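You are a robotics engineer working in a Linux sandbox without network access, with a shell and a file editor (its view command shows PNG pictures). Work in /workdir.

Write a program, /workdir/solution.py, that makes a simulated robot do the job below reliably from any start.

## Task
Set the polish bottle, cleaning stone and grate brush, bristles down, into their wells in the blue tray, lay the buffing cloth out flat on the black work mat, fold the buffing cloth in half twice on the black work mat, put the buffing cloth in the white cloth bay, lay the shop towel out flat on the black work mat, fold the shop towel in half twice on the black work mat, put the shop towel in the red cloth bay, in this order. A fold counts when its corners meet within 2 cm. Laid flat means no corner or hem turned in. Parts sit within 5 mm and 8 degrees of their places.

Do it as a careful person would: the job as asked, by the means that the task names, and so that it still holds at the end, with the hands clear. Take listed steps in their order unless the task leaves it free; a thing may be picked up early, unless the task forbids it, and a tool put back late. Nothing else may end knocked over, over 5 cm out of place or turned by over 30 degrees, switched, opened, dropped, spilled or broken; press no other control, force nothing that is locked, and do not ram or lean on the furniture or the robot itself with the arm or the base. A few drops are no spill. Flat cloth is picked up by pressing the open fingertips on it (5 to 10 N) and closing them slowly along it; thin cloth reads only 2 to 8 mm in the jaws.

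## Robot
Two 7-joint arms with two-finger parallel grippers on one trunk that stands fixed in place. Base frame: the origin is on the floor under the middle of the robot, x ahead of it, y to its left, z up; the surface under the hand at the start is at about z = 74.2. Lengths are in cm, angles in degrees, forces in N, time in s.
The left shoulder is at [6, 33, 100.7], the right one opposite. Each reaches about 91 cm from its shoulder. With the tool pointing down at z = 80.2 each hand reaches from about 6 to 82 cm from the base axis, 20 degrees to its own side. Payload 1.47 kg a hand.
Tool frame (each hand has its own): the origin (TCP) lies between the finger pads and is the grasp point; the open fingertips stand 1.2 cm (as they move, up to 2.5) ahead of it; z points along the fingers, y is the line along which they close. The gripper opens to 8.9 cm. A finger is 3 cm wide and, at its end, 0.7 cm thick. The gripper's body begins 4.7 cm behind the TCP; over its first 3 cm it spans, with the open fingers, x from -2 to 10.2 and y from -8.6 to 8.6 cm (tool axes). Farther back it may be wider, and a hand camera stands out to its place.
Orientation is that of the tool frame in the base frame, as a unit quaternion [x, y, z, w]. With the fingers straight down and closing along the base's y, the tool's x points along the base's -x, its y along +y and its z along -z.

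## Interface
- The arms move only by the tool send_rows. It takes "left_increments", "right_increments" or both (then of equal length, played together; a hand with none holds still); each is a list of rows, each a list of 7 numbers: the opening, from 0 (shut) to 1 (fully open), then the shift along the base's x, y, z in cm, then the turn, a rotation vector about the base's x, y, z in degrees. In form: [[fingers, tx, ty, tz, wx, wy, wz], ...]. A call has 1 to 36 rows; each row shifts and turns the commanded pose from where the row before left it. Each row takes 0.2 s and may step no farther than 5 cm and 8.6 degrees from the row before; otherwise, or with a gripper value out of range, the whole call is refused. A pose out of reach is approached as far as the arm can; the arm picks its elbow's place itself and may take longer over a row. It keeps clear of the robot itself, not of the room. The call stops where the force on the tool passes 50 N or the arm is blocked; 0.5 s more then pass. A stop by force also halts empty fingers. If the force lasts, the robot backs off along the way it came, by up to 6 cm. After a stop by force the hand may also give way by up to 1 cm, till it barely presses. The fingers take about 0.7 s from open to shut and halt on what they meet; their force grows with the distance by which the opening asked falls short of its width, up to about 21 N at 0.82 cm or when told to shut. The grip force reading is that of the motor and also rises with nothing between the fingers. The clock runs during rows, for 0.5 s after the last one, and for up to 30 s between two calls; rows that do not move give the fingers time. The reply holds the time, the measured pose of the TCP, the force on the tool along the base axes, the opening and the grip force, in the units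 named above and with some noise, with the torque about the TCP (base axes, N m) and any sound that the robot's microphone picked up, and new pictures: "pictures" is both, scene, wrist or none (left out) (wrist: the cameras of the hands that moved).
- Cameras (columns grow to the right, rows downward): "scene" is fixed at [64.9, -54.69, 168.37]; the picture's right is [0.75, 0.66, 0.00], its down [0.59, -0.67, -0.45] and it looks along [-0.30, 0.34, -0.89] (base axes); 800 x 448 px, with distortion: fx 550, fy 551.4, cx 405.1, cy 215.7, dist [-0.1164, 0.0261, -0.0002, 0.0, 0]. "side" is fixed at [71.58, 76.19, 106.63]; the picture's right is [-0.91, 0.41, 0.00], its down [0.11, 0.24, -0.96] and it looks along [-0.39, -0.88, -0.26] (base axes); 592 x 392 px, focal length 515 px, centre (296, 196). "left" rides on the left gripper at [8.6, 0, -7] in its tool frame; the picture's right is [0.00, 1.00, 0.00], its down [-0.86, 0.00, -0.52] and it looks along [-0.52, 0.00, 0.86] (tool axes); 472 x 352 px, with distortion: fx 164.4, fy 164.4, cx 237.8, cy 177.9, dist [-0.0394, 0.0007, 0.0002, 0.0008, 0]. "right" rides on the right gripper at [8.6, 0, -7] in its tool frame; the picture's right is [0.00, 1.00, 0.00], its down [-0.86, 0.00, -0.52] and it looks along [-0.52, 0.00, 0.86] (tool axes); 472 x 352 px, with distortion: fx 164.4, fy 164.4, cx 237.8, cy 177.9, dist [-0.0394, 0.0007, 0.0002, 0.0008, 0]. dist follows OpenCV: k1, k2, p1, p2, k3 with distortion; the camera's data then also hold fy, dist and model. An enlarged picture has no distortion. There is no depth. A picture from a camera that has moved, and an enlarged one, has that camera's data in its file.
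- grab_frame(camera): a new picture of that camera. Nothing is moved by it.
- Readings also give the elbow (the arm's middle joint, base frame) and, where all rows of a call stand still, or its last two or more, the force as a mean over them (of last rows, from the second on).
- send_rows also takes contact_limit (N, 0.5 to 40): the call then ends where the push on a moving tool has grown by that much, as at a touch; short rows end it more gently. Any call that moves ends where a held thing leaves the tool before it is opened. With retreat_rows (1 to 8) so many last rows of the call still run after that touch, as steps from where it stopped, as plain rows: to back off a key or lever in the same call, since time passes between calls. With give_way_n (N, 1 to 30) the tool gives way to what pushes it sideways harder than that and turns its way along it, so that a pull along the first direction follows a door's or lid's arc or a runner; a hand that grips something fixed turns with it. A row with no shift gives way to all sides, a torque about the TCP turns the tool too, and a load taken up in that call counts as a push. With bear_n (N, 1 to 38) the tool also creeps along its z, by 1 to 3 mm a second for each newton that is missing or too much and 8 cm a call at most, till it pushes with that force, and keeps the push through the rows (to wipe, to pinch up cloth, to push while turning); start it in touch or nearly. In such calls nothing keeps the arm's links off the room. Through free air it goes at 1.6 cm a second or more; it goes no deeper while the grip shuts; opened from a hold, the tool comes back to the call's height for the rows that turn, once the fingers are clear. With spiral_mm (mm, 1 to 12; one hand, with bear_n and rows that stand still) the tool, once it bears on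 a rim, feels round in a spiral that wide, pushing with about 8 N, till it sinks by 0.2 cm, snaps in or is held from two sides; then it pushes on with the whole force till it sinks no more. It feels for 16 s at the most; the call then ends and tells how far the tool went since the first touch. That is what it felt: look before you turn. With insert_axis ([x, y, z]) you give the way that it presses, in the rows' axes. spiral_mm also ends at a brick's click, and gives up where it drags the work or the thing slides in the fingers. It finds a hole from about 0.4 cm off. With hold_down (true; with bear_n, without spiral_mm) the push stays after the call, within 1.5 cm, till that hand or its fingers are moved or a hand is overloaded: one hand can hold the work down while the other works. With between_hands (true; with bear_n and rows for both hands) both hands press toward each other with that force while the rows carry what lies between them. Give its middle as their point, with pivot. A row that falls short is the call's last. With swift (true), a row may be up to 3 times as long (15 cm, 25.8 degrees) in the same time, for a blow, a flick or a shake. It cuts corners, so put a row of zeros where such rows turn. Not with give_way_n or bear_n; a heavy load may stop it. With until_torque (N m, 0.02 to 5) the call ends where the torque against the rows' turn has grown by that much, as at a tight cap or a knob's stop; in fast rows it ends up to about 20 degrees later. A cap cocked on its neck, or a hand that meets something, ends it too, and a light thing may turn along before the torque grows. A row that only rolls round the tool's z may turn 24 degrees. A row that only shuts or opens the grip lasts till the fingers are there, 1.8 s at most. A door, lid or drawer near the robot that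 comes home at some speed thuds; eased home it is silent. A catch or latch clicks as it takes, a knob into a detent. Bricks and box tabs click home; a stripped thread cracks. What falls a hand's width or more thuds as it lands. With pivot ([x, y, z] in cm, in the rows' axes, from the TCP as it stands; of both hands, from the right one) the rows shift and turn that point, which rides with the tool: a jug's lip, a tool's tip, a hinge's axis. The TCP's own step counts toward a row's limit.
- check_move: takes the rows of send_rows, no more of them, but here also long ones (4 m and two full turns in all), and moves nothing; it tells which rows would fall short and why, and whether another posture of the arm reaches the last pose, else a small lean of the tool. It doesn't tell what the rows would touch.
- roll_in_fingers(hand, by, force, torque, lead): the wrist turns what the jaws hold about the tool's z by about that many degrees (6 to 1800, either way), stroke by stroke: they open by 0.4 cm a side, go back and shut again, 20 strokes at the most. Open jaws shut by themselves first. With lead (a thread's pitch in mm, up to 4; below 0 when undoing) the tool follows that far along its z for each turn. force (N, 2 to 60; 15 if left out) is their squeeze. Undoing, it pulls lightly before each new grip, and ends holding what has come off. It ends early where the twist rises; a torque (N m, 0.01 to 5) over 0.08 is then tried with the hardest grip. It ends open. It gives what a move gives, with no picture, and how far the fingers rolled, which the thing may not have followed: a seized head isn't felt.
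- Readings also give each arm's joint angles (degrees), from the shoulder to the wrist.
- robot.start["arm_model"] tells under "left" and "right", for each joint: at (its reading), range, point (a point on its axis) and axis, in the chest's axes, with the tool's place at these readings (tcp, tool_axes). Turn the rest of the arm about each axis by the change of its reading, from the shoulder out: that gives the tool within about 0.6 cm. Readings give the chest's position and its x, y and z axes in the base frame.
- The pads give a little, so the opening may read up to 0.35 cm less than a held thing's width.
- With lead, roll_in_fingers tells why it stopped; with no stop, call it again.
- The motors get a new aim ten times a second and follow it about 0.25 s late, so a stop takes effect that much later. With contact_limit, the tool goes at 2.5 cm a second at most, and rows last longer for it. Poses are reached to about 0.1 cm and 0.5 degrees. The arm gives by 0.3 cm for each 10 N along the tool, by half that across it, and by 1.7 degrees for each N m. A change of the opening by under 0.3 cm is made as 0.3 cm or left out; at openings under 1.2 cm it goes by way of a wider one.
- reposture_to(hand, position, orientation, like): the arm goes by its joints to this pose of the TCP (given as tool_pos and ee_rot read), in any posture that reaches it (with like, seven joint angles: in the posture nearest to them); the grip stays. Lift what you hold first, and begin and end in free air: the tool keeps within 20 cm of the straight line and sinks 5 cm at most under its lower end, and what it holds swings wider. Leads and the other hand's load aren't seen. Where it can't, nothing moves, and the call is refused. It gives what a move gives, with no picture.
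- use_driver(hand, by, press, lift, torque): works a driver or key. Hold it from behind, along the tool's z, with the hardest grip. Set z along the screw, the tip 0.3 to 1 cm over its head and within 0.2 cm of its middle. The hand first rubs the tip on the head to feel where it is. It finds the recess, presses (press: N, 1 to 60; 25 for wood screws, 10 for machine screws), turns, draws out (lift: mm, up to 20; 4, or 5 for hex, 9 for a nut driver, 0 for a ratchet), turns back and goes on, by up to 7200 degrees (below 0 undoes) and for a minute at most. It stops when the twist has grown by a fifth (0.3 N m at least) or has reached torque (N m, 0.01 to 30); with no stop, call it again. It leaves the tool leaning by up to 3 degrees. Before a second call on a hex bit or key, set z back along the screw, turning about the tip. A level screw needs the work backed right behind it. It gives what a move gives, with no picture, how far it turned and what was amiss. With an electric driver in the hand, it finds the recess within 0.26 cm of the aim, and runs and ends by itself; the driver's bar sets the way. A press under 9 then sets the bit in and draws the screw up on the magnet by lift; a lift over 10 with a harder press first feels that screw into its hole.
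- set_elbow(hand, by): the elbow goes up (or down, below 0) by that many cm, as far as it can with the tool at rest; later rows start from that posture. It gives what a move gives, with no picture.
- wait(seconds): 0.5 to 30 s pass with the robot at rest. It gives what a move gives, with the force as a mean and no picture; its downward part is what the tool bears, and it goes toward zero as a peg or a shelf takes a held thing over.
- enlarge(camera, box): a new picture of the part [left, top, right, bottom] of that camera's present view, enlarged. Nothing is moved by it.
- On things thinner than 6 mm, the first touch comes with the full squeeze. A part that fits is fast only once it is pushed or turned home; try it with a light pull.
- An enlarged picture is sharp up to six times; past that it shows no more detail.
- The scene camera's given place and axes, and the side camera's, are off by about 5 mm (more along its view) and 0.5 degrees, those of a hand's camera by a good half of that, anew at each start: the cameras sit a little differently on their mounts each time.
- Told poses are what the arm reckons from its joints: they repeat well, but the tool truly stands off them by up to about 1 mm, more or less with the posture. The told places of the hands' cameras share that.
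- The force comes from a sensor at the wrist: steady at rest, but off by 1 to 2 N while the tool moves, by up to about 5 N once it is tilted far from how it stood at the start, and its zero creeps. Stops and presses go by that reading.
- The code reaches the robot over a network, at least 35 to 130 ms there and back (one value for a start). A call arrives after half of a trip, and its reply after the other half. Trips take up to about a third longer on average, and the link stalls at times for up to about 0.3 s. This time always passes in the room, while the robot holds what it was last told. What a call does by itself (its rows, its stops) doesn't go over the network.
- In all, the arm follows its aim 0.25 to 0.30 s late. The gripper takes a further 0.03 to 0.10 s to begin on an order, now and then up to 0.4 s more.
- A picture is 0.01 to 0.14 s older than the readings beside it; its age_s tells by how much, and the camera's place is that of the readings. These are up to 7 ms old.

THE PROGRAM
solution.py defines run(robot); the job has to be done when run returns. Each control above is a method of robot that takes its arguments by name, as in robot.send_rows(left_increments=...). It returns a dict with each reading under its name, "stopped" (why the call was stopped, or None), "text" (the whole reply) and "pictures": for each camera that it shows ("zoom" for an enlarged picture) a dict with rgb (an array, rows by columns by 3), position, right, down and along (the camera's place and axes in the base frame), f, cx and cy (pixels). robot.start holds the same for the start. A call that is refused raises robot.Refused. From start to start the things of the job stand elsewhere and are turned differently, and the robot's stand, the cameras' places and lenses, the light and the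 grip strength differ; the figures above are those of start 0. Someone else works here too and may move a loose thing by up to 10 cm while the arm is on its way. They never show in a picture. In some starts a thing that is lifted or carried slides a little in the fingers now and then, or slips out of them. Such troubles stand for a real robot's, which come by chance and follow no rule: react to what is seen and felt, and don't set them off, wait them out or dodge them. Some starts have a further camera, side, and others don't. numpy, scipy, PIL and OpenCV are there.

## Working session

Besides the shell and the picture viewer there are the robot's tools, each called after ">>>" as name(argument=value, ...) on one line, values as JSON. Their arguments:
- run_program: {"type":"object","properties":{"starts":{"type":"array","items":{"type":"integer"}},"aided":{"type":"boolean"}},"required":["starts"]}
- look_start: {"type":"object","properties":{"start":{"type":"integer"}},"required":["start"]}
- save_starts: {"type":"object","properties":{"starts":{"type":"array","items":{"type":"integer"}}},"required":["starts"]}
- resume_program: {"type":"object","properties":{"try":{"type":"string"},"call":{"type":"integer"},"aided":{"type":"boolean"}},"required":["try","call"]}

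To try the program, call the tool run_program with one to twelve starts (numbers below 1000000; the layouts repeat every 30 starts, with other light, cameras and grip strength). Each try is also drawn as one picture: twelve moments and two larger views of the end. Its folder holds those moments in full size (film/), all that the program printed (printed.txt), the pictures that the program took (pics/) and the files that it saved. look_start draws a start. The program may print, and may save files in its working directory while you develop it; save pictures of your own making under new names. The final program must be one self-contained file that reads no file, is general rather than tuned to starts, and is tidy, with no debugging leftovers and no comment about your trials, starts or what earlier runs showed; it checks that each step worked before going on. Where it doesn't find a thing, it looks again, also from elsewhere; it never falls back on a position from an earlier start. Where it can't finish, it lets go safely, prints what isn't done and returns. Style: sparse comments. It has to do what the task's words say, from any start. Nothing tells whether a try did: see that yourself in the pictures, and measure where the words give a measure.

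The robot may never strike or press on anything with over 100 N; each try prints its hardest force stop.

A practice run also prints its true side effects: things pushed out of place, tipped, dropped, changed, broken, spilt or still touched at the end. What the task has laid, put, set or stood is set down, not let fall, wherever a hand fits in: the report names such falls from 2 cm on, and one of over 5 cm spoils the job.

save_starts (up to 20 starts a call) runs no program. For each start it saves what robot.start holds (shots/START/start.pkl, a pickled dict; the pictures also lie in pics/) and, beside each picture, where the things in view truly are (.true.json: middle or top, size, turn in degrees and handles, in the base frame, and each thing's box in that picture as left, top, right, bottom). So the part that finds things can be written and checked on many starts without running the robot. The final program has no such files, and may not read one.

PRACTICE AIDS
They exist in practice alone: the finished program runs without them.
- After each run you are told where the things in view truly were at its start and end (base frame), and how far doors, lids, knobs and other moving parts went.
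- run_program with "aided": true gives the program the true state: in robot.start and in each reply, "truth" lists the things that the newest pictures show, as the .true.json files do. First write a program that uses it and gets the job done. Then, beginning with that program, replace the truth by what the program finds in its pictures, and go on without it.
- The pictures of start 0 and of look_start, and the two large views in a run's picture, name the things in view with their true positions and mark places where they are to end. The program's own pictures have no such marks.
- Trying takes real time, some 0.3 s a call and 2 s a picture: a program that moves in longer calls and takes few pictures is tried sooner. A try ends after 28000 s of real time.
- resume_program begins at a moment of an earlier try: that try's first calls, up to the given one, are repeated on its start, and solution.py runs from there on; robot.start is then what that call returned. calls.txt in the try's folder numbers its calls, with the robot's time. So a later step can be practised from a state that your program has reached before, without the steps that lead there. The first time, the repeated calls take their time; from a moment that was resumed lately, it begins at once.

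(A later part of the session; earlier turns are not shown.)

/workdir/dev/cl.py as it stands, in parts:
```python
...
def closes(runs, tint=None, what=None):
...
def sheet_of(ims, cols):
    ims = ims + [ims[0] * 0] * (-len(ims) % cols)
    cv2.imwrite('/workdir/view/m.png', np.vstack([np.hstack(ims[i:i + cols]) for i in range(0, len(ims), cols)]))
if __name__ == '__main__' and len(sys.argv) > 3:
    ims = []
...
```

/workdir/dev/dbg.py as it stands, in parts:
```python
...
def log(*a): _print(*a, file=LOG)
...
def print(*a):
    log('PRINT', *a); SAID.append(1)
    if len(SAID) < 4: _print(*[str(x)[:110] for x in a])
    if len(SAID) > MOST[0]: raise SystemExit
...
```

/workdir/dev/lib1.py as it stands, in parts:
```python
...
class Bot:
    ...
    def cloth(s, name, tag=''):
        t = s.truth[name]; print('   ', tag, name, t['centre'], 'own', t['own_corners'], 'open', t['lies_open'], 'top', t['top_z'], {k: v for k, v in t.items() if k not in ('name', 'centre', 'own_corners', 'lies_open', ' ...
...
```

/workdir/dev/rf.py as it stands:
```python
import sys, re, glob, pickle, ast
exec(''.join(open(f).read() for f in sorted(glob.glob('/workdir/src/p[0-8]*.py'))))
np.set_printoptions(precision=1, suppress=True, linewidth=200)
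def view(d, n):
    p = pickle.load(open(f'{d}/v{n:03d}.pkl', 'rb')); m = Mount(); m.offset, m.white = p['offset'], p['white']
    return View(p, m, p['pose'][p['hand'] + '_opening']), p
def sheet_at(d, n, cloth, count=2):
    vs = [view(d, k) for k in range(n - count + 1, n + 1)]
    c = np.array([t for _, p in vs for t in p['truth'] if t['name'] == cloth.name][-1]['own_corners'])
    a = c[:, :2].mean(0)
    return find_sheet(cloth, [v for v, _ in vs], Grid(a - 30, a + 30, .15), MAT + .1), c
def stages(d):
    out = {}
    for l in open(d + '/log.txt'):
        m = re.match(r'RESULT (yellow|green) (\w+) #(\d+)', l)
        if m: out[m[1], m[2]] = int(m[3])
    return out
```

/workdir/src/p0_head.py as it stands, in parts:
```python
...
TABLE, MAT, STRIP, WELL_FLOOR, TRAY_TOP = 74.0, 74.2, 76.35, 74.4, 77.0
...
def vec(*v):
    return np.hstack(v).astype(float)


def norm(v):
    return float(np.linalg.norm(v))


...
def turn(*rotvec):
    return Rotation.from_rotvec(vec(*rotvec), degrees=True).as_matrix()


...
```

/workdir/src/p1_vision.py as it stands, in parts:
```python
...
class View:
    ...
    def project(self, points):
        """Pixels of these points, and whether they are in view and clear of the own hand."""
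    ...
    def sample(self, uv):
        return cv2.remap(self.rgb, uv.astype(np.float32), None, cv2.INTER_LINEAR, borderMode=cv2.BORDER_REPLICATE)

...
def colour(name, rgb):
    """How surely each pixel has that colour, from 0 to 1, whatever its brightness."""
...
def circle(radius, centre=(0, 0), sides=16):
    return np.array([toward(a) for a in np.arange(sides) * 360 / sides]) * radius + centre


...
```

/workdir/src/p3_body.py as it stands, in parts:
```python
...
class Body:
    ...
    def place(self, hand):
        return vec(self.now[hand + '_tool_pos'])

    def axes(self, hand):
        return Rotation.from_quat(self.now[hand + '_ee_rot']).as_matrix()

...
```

```bash
cd /workdir; sed -n '/green fold1 #275/,/PRINT/p' runs/096_start12/log.txt | grep -v "^STATE" | sed -E 's/ ey [-0-9]+ j7 [-0-9]+ J\[[^]]*\]//g; s/ +/ /g' | cut -c1-220; echo; sed -n '/green fold1 #236/,/hook right/p' runs/096_start5/log.txt | grep -v "^STATE" | sed -E 's/ ey [-0-9]+ j7 [-0-9]+ J\[[^]]*\]//g; s/ +/ /g' | cut -c1-220
```

```text
RESULT green fold1 #275 [-0.9,0.6,1.3] [0.3,0.6,1.2] max 1.7
RESULT seen area 398 sides [14.3 28.7 14.5 28.6] gaps [0.4 0.4 0.5 0.6]
second_fold (shop towel [area 398 corners [[35.1, -13.6], [49.4, -14.6], [50.2, 14.1], [35.8, 15.0]] sides [14.31 28.68 14.46 28.57] gaps [0.36 0.37 0.51 0.56]] [area 741 corners [[36.1, -13.8], [63.2, -14.3], [63.6, 13.
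aim (shop towel [area 398 corners [[35.1, -13.6], [49.4, -14.6], [50.2, 14.1], [35.8, 15.0]] sides [14.31 28.68 14.46 28.57] gaps [0.36 0.37 0.51 0.56]] )
 #276 t502.8 send r [ 37.66 -14.17 86.07] F[0.0, 0.4, 0.3] op 2.35 gf 0.1 
 #277 look right
 -> aim {right:[[ 37.78 -13.61] yaw -6]}
pinch ({right:[[ 37.78 -13.61] yaw -6]})
 #278 t504.1 send r [ 37.76 -13.54 77.42] F[0.6, 0.4, -0.1] op 2.96 gf 0.0 
 #279 t505.4 send r [ 37.76 -13.56 77. ] F[0.4, 0.3, 0.5] op 2.96 gf 0.1 
 #280 t508.9 send {'bear_n': 6} r [ 38.03 -12.42 76.94] F[0.3, -1.0, 8.6] op 0.75 gf 0.1 
 #281 t510.7 send r [ 37.9 -12.51 76.92] F[0.4, 0.8, 1.6] op 0.03 gf 0.6 
 #282 t516.3 send r [ 37.9 -12.5 76.92] F[0.0, 0.0, 1.9] op 0.0 gf 8.5 
 #283 t517.3 send r [ 37.9 -12.51 76.93] F[-0.2, 0.3, 2.2] op 0.35 gf 0.0 
 #284 t518.3 send r [ 37.91 -12.5 76.9 ] F[0.4, 0.4, 2.4] op 0.0 gf 17.0 
PRINT shop towel: the cloth is not in the fingers

RESULT green fold1 #236 [-0.5,0.4,1.3] [0.2,0.2,1.1] max 1.4
RESULT seen area 400 sides [14.7 28.8 14.3 28.2] gaps [0.2 0.6 0.4 0.4]
second_fold (shop towel [area 400 corners [[26.4, -19.5], [41.0, -20.7], [41.6, 8.1], [27.3, 8.7]] sides [14.73 28.82 14.28 28.19] gaps [0.23 0.55 0.42 0.4 ]] [area 766 corners [[27.3, -19.7], [55.8, -19.8], [56.0, 7.9],
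aim (shop towel [area 400 corners [[26.4, -19.5], [41.0, -20.7], [41.6, 8.1], [27.3, 8.7]] sides [14.73 28.82 14.28 28.19] gaps [0.23 0.55 0.42 0.4 ]] )
 #237 t427.8 send r [ 28.94 -19.98 85.95] F[-0.1, 0.2, 0.0] op 2.43 gf 0.0 
 #238 look right
 -> aim {right:[[ 28.99 -19.49] yaw -3]}
pinch ({right:[[ 28.99 -19.49] yaw -3]})
 #239 t429.0 send r [ 29.07 -19.48 77.54] F[-0.3, 0.5, 0.1] op 3.0 gf 0.0 
 #240 t430.2 send r [ 29.02 -19.39 76.95] F[-0.3, 0.6, 0.4] op 3.0 gf 0.2 
 #241 t433.2 send {'bear_n': 6} r [ 29.22 -18.51 76.91] F[-0.7, -5.0, 8.8] op 0.8 gf 9.2 
 #242 t434.1 send r [ 29.23 -18.42 77.05] F[0.9, -2.3, 4.0] op 0.65 gf 5.7 
 #243 t439.7 send r [ 29.23 -18.42 77.05] F[0.7, -2.4, 4.2] op 0.65 gf 5.1 
 #244 t441.5 send r [ 29.23 -18.46 77.14] F[0.3, 0.4, -0.4] op 1.03 gf 0.0 
 #245 t442.4 send r [ 29.35 -18.4 77.25] F[0.7, 1.5, 2.2] op 0.23 gf 28.0 
 #246 zoom right
 true [[27.8,8.5,74.3],[28.1,-18.1,75.2],[27.2,-18.0,75.4],[27.9,8.6,75.4]] d [26.6 0.9 26.6 1.1 26.5 26.7] open 0.52 top 75.8
RESULT hook right op 0.23 2.39 gf 28.0
```

```bash
cd /workdir; sed -n '/yellow flat #/,/yellow fold1 #/p' runs/097_start0/log.txt | grep -v "^STATE" | sed -E 's/ ey [-0-9]+ j7 [-0-9]+ J\[[^]]*\]//g; s/ +/ /g' | cut -c1-200; echo; sed -n '/green fold1 #/,/PRINT/p' runs/097_start0/log.txt | grep -v "^STATE" | sed -E 's/ ey [-0-9]+ j7 [-0-9]+ J\[[^]]*\]//g; s/ +/ /g' | cut -c1-200 | tail -32
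```

```text
RESULT yellow flat #106 open 1.0 top 74.8 [[27.5,4.4,74.5],[27.8,-23.5,74.3],[55.8,-23.8,74.3],[55.5,3.7,74.3]]
RESULT seen area 738 sides [27.6 27.4 27.8 27.6] gaps [0.1 0.3 0.3 0.2]
first_fold (buffing cloth [area 738 corners [[27.9, -23.4], [55.5, -24.0], [55.4, 3.4], [27.6, 4.3]] sides [27.61 27.44 27.77 27.64] gaps [0.14 0.35 0.3 0.16]])
crimp ([area 738 corners [[27.9, -23.4], [55.5, -24.0], [55.4, 3.4], [27.6, 4.3]] sides [27.61 27.44 27.77 27.64] gaps [0.14 0.35 0.3 0.16]])
 #107 t195.9 send r [ 29.61 -21.35 81.83] F[0.0, -0.3, 0.1] op 0.0 gf 17.4 
 #108 t197.3 send r [ 29.67 -21.41 76.82] F[0.0, -0.1, 0.7] op 2.82 gf 0.1 
 #109 t199.5 send {'bear_n': 6} r [ 29.73 -20.59 76.84] F[-0.2, -0.3, 1.0] op 1.12 gf 0.1 
 #110 t201.1 send r [ 29.61 -20.62 83.91] F[0.0, 0.5, 0.3] op 1.76 gf 0.0 
aim (buffing cloth [area 738 corners [[27.9, -23.4], [55.5, -24.0], [55.4, 3.4], [27.6, 4.3]] sides [27.61 27.44 27.77 27.64] gaps [0.14 0.35 0.3 0.16]] )
 #111 t204.1 send l [54.01 1.73 86.01] F[0.1, -0.4, 0.5] op 0.0 gf 16.8 r [ 54.36 -22.33 85.97] F[0.2, -0.3, 0.1] op 1.76 gf 0.1 
 #112 look right
 #113 look left
 -> aim {right:[[ 55.67 -22.23] yaw -90] left:[[55.38 1.7 ] yaw 270]}
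pinch ({right:[[ 55.67 -22.23] yaw -90] left:[[55.38 1.7 ] yaw 270]})
 #114 t205.5 send l [54.51 1.72 77.35] F[0.3, -0.5, 0.2] op 4.54 gf 0.2 r [ 54.73 -22.18 77.34] F[0.4, -0.7, 0.7] op 4.54 gf 0.2 
 #115 t206.7 send l [54.3 1.72 76.7 ] F[0.2, -0.2, 0.1] op 4.54 gf 0.0 r [ 54.69 -22.25 76.74] F[-0.2, 0.3, 0.5] op 4.54 gf 0.0 
 #116 t210.3 send {'bear_n': 6} l [52.75 1.66 76.77] F[2.6, -0.5, 5.0] op 0.64 gf 1.4 r [ 52.87 -22.25 76.73] F[1.0, -0.3, 3.8] op 0.64 gf 0.1 
 #117 t211.3 send l [52.59 1.7 76.79] F[1.6, -0.1, 3.0] op 0.64 gf 1.6 r [ 52.73 -22.24 76.74] F[0.5, 0.3, 1.6] op 0.64 gf 0.1 
 #118 t212.3 send l [52.56 1.69 76.77] F[1.9, -0.5, 2.9] op 0.19 gf 19.3 r [ 52.71 -22.24 76.75] F[0.3, 0.4, 0.7] op 0.19 gf 19.5 
 #119 t213.4 send l [50.94 1.72 79.64] F[0.2, -0.2, 0.0] op 0.19 gf 20.0 r [ 51.29 -22.22 79.72] F[-0.4, 0.0, 0.5] op 0.19 gf 19.4 
tighten (1.50)
 #120 t215.0 send {'contact_limit': 2} l [50.91 1.91 79.62] F[0.3, -1.5, 0.1] op 0.19 gf 20.0 r [ 51.29 -22.48 79.71] F[0.1, 1.6, 0.2] op 0.19 gf 19.0 5 (right hand): the force on the tool changed by 
 #121 t216.2 send l [50.91 1.91 79.62] F[0.2, -1.5, 0.0] op 0.19 gf 20.0 r [ 51.29 -22.47 79.71] F[0.3, 1.5, 0.1] op 0.19 gf 19.1 
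 -> tighten 12.19
 #122 t220.0 send l [30.04 2.6 78.2 ] F[0.0, -0.2, 0.2] op 0.19 gf 19.5 r [ 30.75 -21.69 78.32] F[0.0, 0.6, 0.2] op 0.19 gf 19.4 
 #123 t223.8 send l [26.22 2.58 82.06] F[0.2, -0.5, 0.4] op 2.4 gf 0.1 r [ 26.89 -21.75 82.02] F[-0.4, 0.8, 0.3] op 2.4 gf 0.0 
inspect (buffing cloth)
 #124 t225.9 send l [40.07 2.49 94.03] F[0.5, -0.3, 0.0] op 2.37 gf 0.0 r [ 40.14 -21.46 93.97] F[0.1, 0.7, 0.6] op 2.4 gf 0.1 
 #125 look left
 true [[27.6,4.5,74.3],[28.1,-23.5,74.3],[26.2,-22.5,75.3],[28.1,5.4,75.5]] d [28. 2.4 28. 1.6 27.1 28.9] open 0.53 top 76.0
 #126 look right
 -> inspect [area 391 corners [[25.7, -23.1], [40.3, -24.4], [41.2, 3.6], [27.4, 5.2]] sides [14.65 28.05 13.9 28.3 ] gaps [0.56 0.65 0.51 0.42]]
RESULT misses {'right': array([-1.94, 0.69]), 'left': array([0.06, 0.7 ])}
RESULT yellow fold1 #126 [-1.9,1.0,1.0] [0.5,0.9,1.2] max 2.4

RESULT hook right op 0.35 2.43 gf 21.6
 #266 look right
RESULT behind 0.0 16
 #267 t443.5 send r [ 28.91 -21.62 77.31] F[-0.3, -0.1, 0.2] op 0.32 gf 21.0 
aim (shop towel [area 396 corners [[27.0, -24.7], [41.6, -25.0], [40.7, 3.5], [26.5, 3.6]] sides [14.61 28.57 14.15 28.23] gaps [0.2 0.42 0.41 0.53]] 4)
 #268 t446.5 send l [ 39.93 -23.66 85.98] F[0.4, -0.4, 0.3] op 2.43 gf 0.1 
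 #269 look left
 true [[27.7,3.4,74.3],[29.7,-21.6,76.5],[27.8,-21.5,76.9],[27.3,3.1,75.4]] d [25.2 1.9 24.7 1.2 25. 24.8] open 0.48 top 77.6
 -> aim {left:[[ 39.89 -23.29] yaw 178]}
pinch ({left:[[ 39.89 -23.29] yaw 178]})
 #270 t447.8 send l [ 39.93 -22.29 77.41] F[0.5, -0.3, 0.1] op 4.74 gf 0.0 
 #271 t449.0 send l [ 39.9 -22.32 76.79] F[-0.2, -0.2, 1.5] op 4.74 gf 0.0 
 #272 t452.1 send {'bear_n': 6} l [ 40. -20.9 76.89] F[0.6, -3.9, 6.1] op 0.64 gf 1.8 
 #273 t453.1 send l [ 39.93 -20.71 76.91] F[-0.1, -2.7, 3.3] op 0.61 gf 0.4 
 #274 t454.1 send l [ 39.92 -20.62 76.89] F[0.2, -2.1, 2.6] op 0.16 gf 20.3 
RESULT hook left op 0.35 0.16 gf 20.8
 #275 t455.2 send l [ 40.6 -19.54 79.62] F[0.1, -0.7, -0.3] op 0.16 gf 20.5 r [ 29.04 -20.57 80.3 ] F[0.1, -0.4, 0.5] op 0.32 gf 20.9 
 #276 t459.0 send l [41.03 1.1 78.25] F[0.2, -1.0, 0.0] op 0.16 gf 20.4 r [29.59 1.26 78.31] F[-0.2, -0.2, 1.0] op 0.32 gf 20.4 
RESULT hook land op 0.32 0.16 gf 20.4
 #277 t462.9 send l [41.11 5.39 82.04] F[0.6, -0.5, -0.3] op 2.43 gf 0.0 r [29.63 5.39 81.99] F[-0.7, -0.2, 0.2] op 2.37 gf 0.1 
 #278 t463.9 send l [45.75 5.26 85.99] F[0.1, -0.3, -0.5] op 2.43 gf 0.0 r [25.59 5.57 86.06] F[-0.3, 0.2, 0.0] op 2.37 gf 0.0 
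inspect (shop towel)
 #279 t467.0 send l [40.06 8.16 94.03] F[0.2, -0.5, 0.1] op 2.43 gf 0.0 r [ 40.07 -15.84 93.91] F[-0.3, -0.3, 0.9] op 2.37 gf 0.0 
 #280 look left
 true [[27.7,3.4,74.3],[28.6,4.7,74.8],[26.9,5.1,74.3],[27.0,3.1,74.3]] d [1.7 1.8 2. 0.8 1.9 2.3] open 0.29 top 76.9
 #281 look right
 -> inspect [area 203 corners [[25.3, -9.4], [41.1, -8.5], [40.7, 6.8], [26.5, 4.9]] sides [15.89 15.29 14.3 14.39] gaps [0.71 0.68 1.18 0.31]]
RESULT green tospread #281 open 0.29 top 76.9 [[27.7,3.4,74.3],[28.6,4.7,74.8],[26.9,5.1,74.3],[27.0,3.1,74.3]]
RESULT seen area 203 sides [15.9 15.3 14.3 14.4] gaps [0.7 0.7 1.2 0.3]
spread (shop towel [area 203 corners [[25.3, -9.4], [41.1, -8.5], [40.7, 6.8], [26.5, 4.9]] sides [15.89 15.29 14.3 14.39] gaps [0.71 0.68 1.18 0.31]])
aim (shop towel [area 203 corners [[25.3, -9.4], [41.1, -8.5], [40.7, 6.8], [26.5, 4.9]] sides [15.89 15.29 14.3 14.39] gaps [0.71 0.68 1.18 0.31]] )
PRINT shop towel: there is no room for both hands on the cloth
```

```bash
cd /workdir; cat > dev/cr.py <<'F'
exec(open('/workdir/dev/cl.py').read().split("if __name__")[0])
def frame(s):
    """corner guess and the two outward directions"""
    k = int(np.linalg.norm(s['corners'] - s['spot'], axis=1).argmin()); return s['spot'], s['outs'][k - 1], s['outs'][k]
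def rect(s, z, cell=.04, lo=-7.5, hi=2.5):
    o, a, b = frame(s); t = np.arange(lo, hi, cell)
    P = o + t[:, None, None] * a + t[None, :, None] * b
    uv, seen = s['view'].project(np.dstack([P, np.full(P.shape[:2], z)]))
    return s['view'].sample(uv), seen, (lambda p: (np.linalg.solve(np.c_[a, b], p - o) - lo) / cell)
def at_height(v, p, z): return (v.place + (p - v.place) * (z - v.place[2]) / (p[2] - v.place[2]))[:2]
if __name__ == '__main__':
    ims = []
    for s in list(closes(sys.argv[1].split(','), sys.argv[2], sys.argv[3].split(',')))[int(sys.argv[5]):int(sys.argv[6])]:
        rgb, seen, px = rect(s, MAT + 1.2); L = np.log(rgb.mean(-1)); m = colour(s['cloth'].tint, rgb)
        hp = cv2.GaussianBlur(L, (0, 0), 1) - cv2.GaussianBlur(L, (0, 0), 8)
        im = np.uint8(np.clip(128 + hp * 1500, 0, 255)); im = np.dstack([np.uint8(im * (.5 + .5 * m)), im, im]) * seen[..., None]
        im = np.ascontiguousarray(im)
        for k, p in enumerate(s['true']): cv2.circle(im, tuple(int(x) for x in px(at_height(s['view'], p, MAT + 1.2))[::-1]), 5, [(255, 0, 0), (0, 0, 255), (255, 0, 255), (255, 255, 0)][k], 1)
        cv2.putText(im, s['name'], (4, 14), 0, .5, (0, 0, 255), 1); ims.append(im)
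    sheet_of(ims, int(sys.argv[4]))
F
python3 dev/cr.py 097 yellow fold2,bay 6 0 24
```

```text
(no output)
```

View /workdir/view/m.png

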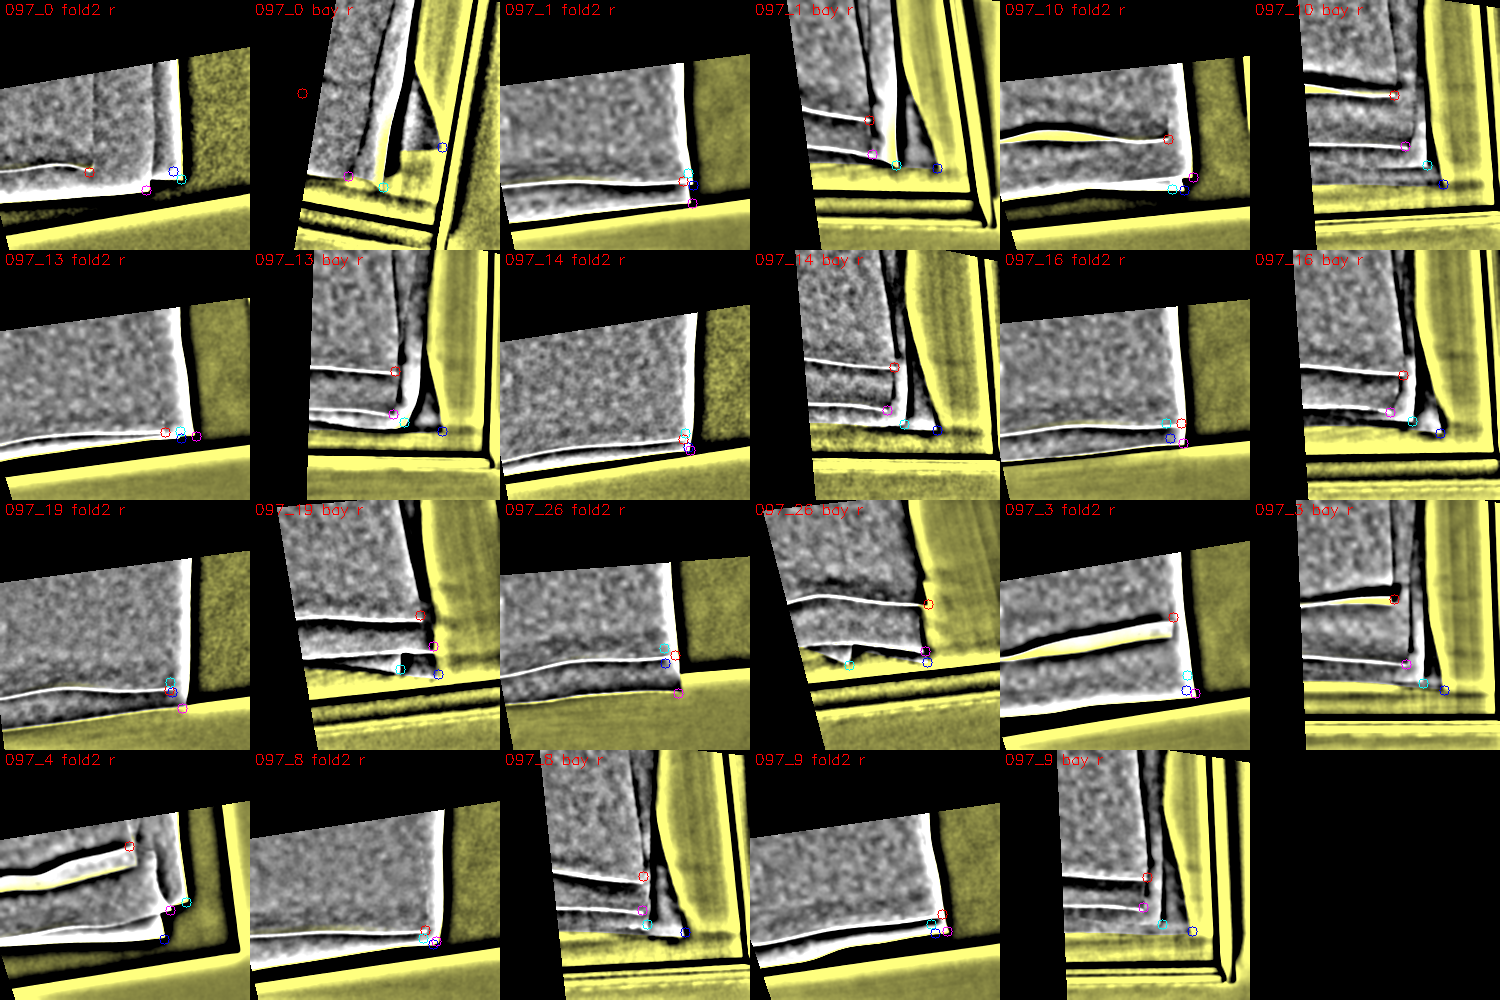

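```bash
cd /workdir; python3 dev/cr.py 097 green fold2,bay 6 0 18
```

```text
(no output)
```

View /workdir/view/m.png

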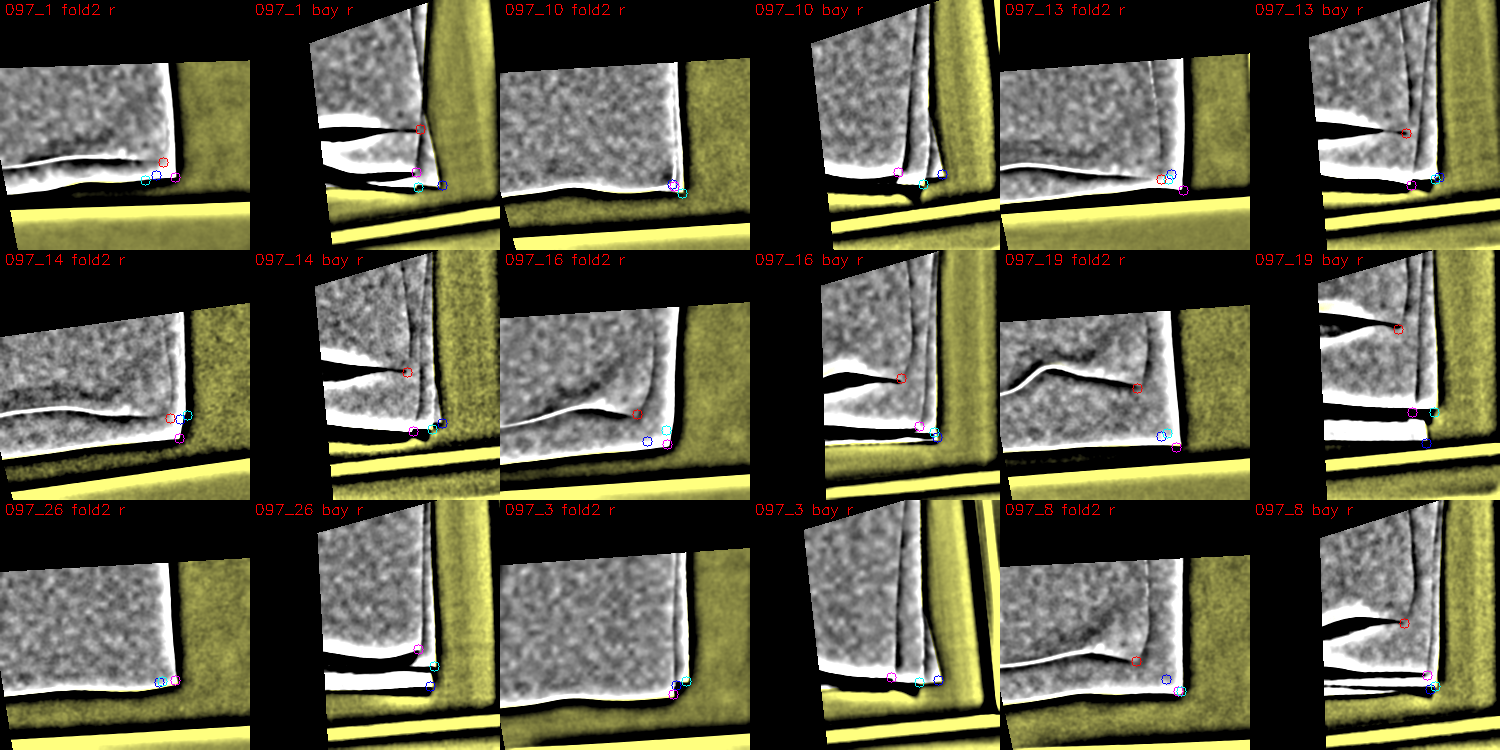

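```bash
cd /workdir; cat > dev/wv.py <<'F'
exec(open('/workdir/dev/cr.py').read().split("if __name__ == '__main__':\n    ims = []\n    for s in list(")[0])
import time
CELL = .05
def weave(cloth, view, origin, axes, z, low, high):
    t = np.arange(low, high, CELL); P = origin + t[:, None, None] * axes[0] + t[None, :, None] * axes[1]
    uv, seen = view.project(np.dstack([P, np.full(P.shape[:2], z)])); rgb = view.sample(uv)
    L = np.log(rgb.mean(-1)); d = cv2.GaussianBlur(L, (0, 0), 1) - cv2.GaussianBlur(L, (0, 0), 4)
    p = cv2.GaussianBlur(d * d, (0, 0), 3); m = colour(cloth.tint, rgb) * seen
    typical = np.median(p[m > .9]) if (m > .9).any() else 1
    return np.float32(d * m * np.sqrt(typical) / (p + typical))
def find(cloth, sample, view, origin, axes, z, inner=.3):
    scene = weave(cloth, view, origin, axes, z, -9, 3); n = len(sample); best = []
    for angle in np.arange(-21, 22, 3.5):
      for shear in (-.12, 0, .12):
        R = turn(0, 0, angle)[:2, :2] @ np.array([[1, shear / 2], [shear / 2, 1]]); c = (n - 1) / 2
        T = cv2.warpAffine(sample, np.c_[R, (c, c) - R @ (c, c)], (n, n))
        r = cv2.matchTemplate(scene, T, cv2.TM_CCORR) / (T * T).sum()
        i, j = np.unravel_index(r.argmax(), r.shape); tip = R @ ((c + 1 + inner / CELL,) * 2)
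        q = (vec(i, j) + c + tip[::-1]) * CELL - 9; best.append((r.max(), angle, shear, origin + q @ axes))
    best.sort(key=lambda b: -b[0]); other = max([b[0] for b in best if norm(b[3] - best[0][3]) > 1.2] or [0])
    return best[0] + (other,)
if __name__ == '__main__':
  for tint in ('yellow', 'green'):
    D = {s['name']: s for s in closes(['097'], tint)}
    for name in sorted({n.split()[0] for n in D}):
        for src, k, dst, flip in (('fold2 r', 1, 'bay r', 0), ('bay r', 1, 'square r', 0), ('fold1 r', 2, 'fold2 r', 1)):
            if f'{name} {src}' not in D or f'{name} {dst}' not in D: continue
            a, b = D[f'{name} {src}'], D[f'{name} {dst}']
            if flip and norm(b['true'][1] - b['true'][0]) < 8: continue
            o, *ax = frame(a); sample = weave(a['cloth'], a['view'], a['true'][k, :2], np.array(ax), MAT + .7, -3.8, -.3)
            o, *bx = frame(b); t = time.time()
            r = find(a['cloth'], sample.T.copy() if flip else sample, b['view'], o, np.array(bx), MAT + .7)
            print(tint[0], name, src, dst, f'score {r[0]:.2f} other {r[4]:.2f} ang {r[1]} sh {r[2]} err', (r[3] - b['true'][k, :2]).round(1), f'{time.time() - t:.1f}s')
F
python3 dev/wv.py
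```

```text
y 097_0 fold2 r bay r score 0.23 other 0.19 ang -17.5 sh -0.12 err [ 1.6 -4.3] 0.0s
y 097_0 bay r square r score nan other nan ang -21.0 sh -0.12 err [2.6 0.4] 0.0s
y 097_1 fold2 r bay r score 0.47 other 0.18 ang 3.5 sh 0.12 err [0.2 0. ] 0.0s
y 097_1 bay r square r score 0.79 other 0.28 ang 3.5 sh 0 err [-0.2 -0. ] 0.0s
y 097_10 fold2 r bay r score 0.50 other 0.24 ang 3.5 sh 0.12 err [-0.1 -0.1] 0.0s
y 097_10 bay r square r score 0.58 other 0.29 ang 0.0 sh -0.12 err [ 0.6 -0.3] 0.0s
y 097_13 fold2 r bay r score 0.77 other 0.21 ang 7.0 sh 0 err [-0.2 -0. ] 0.0s
y 097_13 bay r square r score 0.71 other 0.28 ang -3.5 sh -0.12 err [-0.1  0.1] 0.0s
y 097_14 fold2 r bay r score 0.49 other 0.20 ang 0.0 sh 0.12 err [0.2 0. ] 0.0s
y 097_14 bay r square r score 0.55 other 0.24 ang -3.5 sh -0.12 err [-0.1 -0.1] 0.0s
y 097_16 fold2 r bay r score 0.68 other 0.22 ang 7.0 sh 0.12 err [-0.  0.] 0.0s
y 097_16 bay r square r score 0.73 other 0.24 ang -3.5 sh -0.12 err [0.1 0. ] 0.0s
y 097_19 fold2 r bay r score 0.56 other 0.22 ang -3.5 sh 0.12 err [-0.1  0.2] 0.0s
y 097_19 bay r square r score 0.69 other 0.25 ang 3.5 sh -0.12 err [-0.   0.1] 0.0s
y 097_26 fold2 r bay r score 0.62 other 0.24 ang 3.5 sh 0.12 err [0.1 0.3] 0.0s
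y 097_26 bay r square r score 0.73 other 0.25 ang 0.0 sh -0.12 err [0.3 0.1] 0.0s
y 097_3 fold2 r bay r score 0.72 other 0.24 ang 10.5 sh 0.12 err [0.6 0. ] 0.0s
y 097_3 bay r square r score 0.81 other 0.27 ang -3.5 sh 0 err [ 0.3 -0. ] 0.0s
y 097_8 fold2 r bay r score 0.66 other 0.20 ang 3.5 sh 0.12 err [-0.1  0.2] 0.0s
y 097_8 bay r square r score 0.70 other 0.25 ang 0.0 sh -0.12 err [0.1 0. ] 0.0s
y 097_9 fold2 r bay r score 0.68 other 0.22 ang 10.5 sh 0 err [0. 0.] 0.0s
y 097_9 bay r square r score 0.70 other 0.24 ang 0.0 sh 0 err [-0.1  0.1] 0.0s
g 097_1 fold2 r bay r score 0.65 other 0.19 ang 0.0 sh -0.12 err [-0.1 -0.1] 0.0s
g 097_1 bay r square r score 0.75 other 0.21 ang -3.5 sh 0 err [0.1 0. ] 0.0s
g 097_10 fold2 r bay r score nan other nan ang -21.0 sh -0.12 err [6.3 4.6] 0.0s
g 097_10 bay r square r score nan other nan ang -21.0 sh -0.12 err [6.2 5.2] 0.0s
g 097_10 fold1 r fold2 r score 0.30 other 0.29 ang 0.0 sh -0.12 err [-0.9 -0.8] 0.0s
g 097_13 fold2 r bay r score 0.66 other 0.23 ang 0.0 sh 0 err [-0.1  0.1] 0.0s
g 097_13 bay r square r score 0.77 other 0.25 ang -3.5 sh 0 err [ 0.2 -0.1] 0.0s
g 097_14 fold2 r bay r score 0.53 other 0.17 ang 3.5 sh 0 err [-0.1 -0.1] 0.0s
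g 097_14 bay r square r score 0.53 other 0.26 ang -3.5 sh 0 err [ 0.2 -0. ] 0.0s
g 097_16 fold2 r bay r score 0.48 other 0.20 ang -3.5 sh 0 err [-0.1 -0.2] 0.0s
g 097_16 bay r square r score 0.69 other 0.25 ang -3.5 sh 0 err [ 0.1 -0.3] 0.0s
g 097_19 fold2 r bay r score 0.25 other 0.20 ang 10.5 sh -0.12 err [0.3 0.6] 0.0s
g 097_19 bay r square r score 0.70 other 0.37 ang -7.0 sh 0.12 err [0.1 0.1] 0.0s
g 097_26 fold2 r bay r score nan other nan ang -21.0 sh -0.12 err [6.4 5.6] 0.0s
g 097_26 bay r square r score nan other nan ang -21.0 sh -0.12 err [5.9 6.3] 0.0s
g 097_26 fold1 r fold2 r score 0.26 other 0.24 ang 7.0 sh 0.12 err [0.5 0.5] 0.0s
g 097_3 fold2 r bay r score nan other nan ang -21.0 sh -0.12 err [5.5 6.2] 0.0s
g 097_3 bay r square r score nan other nan ang -21.0 sh -0.12 err [5.  6.2] 0.0s
g 097_3 fold1 r fold2 r score 0.30 other 0.26 ang 10.5 sh 0.12 err [0.5 0.3] 0.0s
g 097_8 fold2 r bay r score 0.45 other 0.23 ang -3.5 sh 0 err [-0.1 -0. ] 0.0s
g 097_8 bay r square r score 0.58 other 0.25 ang -3.5 sh 0.12 err [ 0.1 -0.2] 0.0s
g 097_9 fold2 r bay r score 0.45 other 0.24 ang 3.5 sh -0.12 err [-0.2  0.1] 0.0s
g 097_9 bay r square r score 0.67 other 0.26 ang -3.5 sh 0.12 err [ 0.1 -0.4] 0.0s/workdir/dev/wv.py:17: RuntimeWarning: invalid value encountered in divide
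  r = cv2.matchTemplate(scene, T, cv2.TM_CCORR) / (T * T).sum()
```

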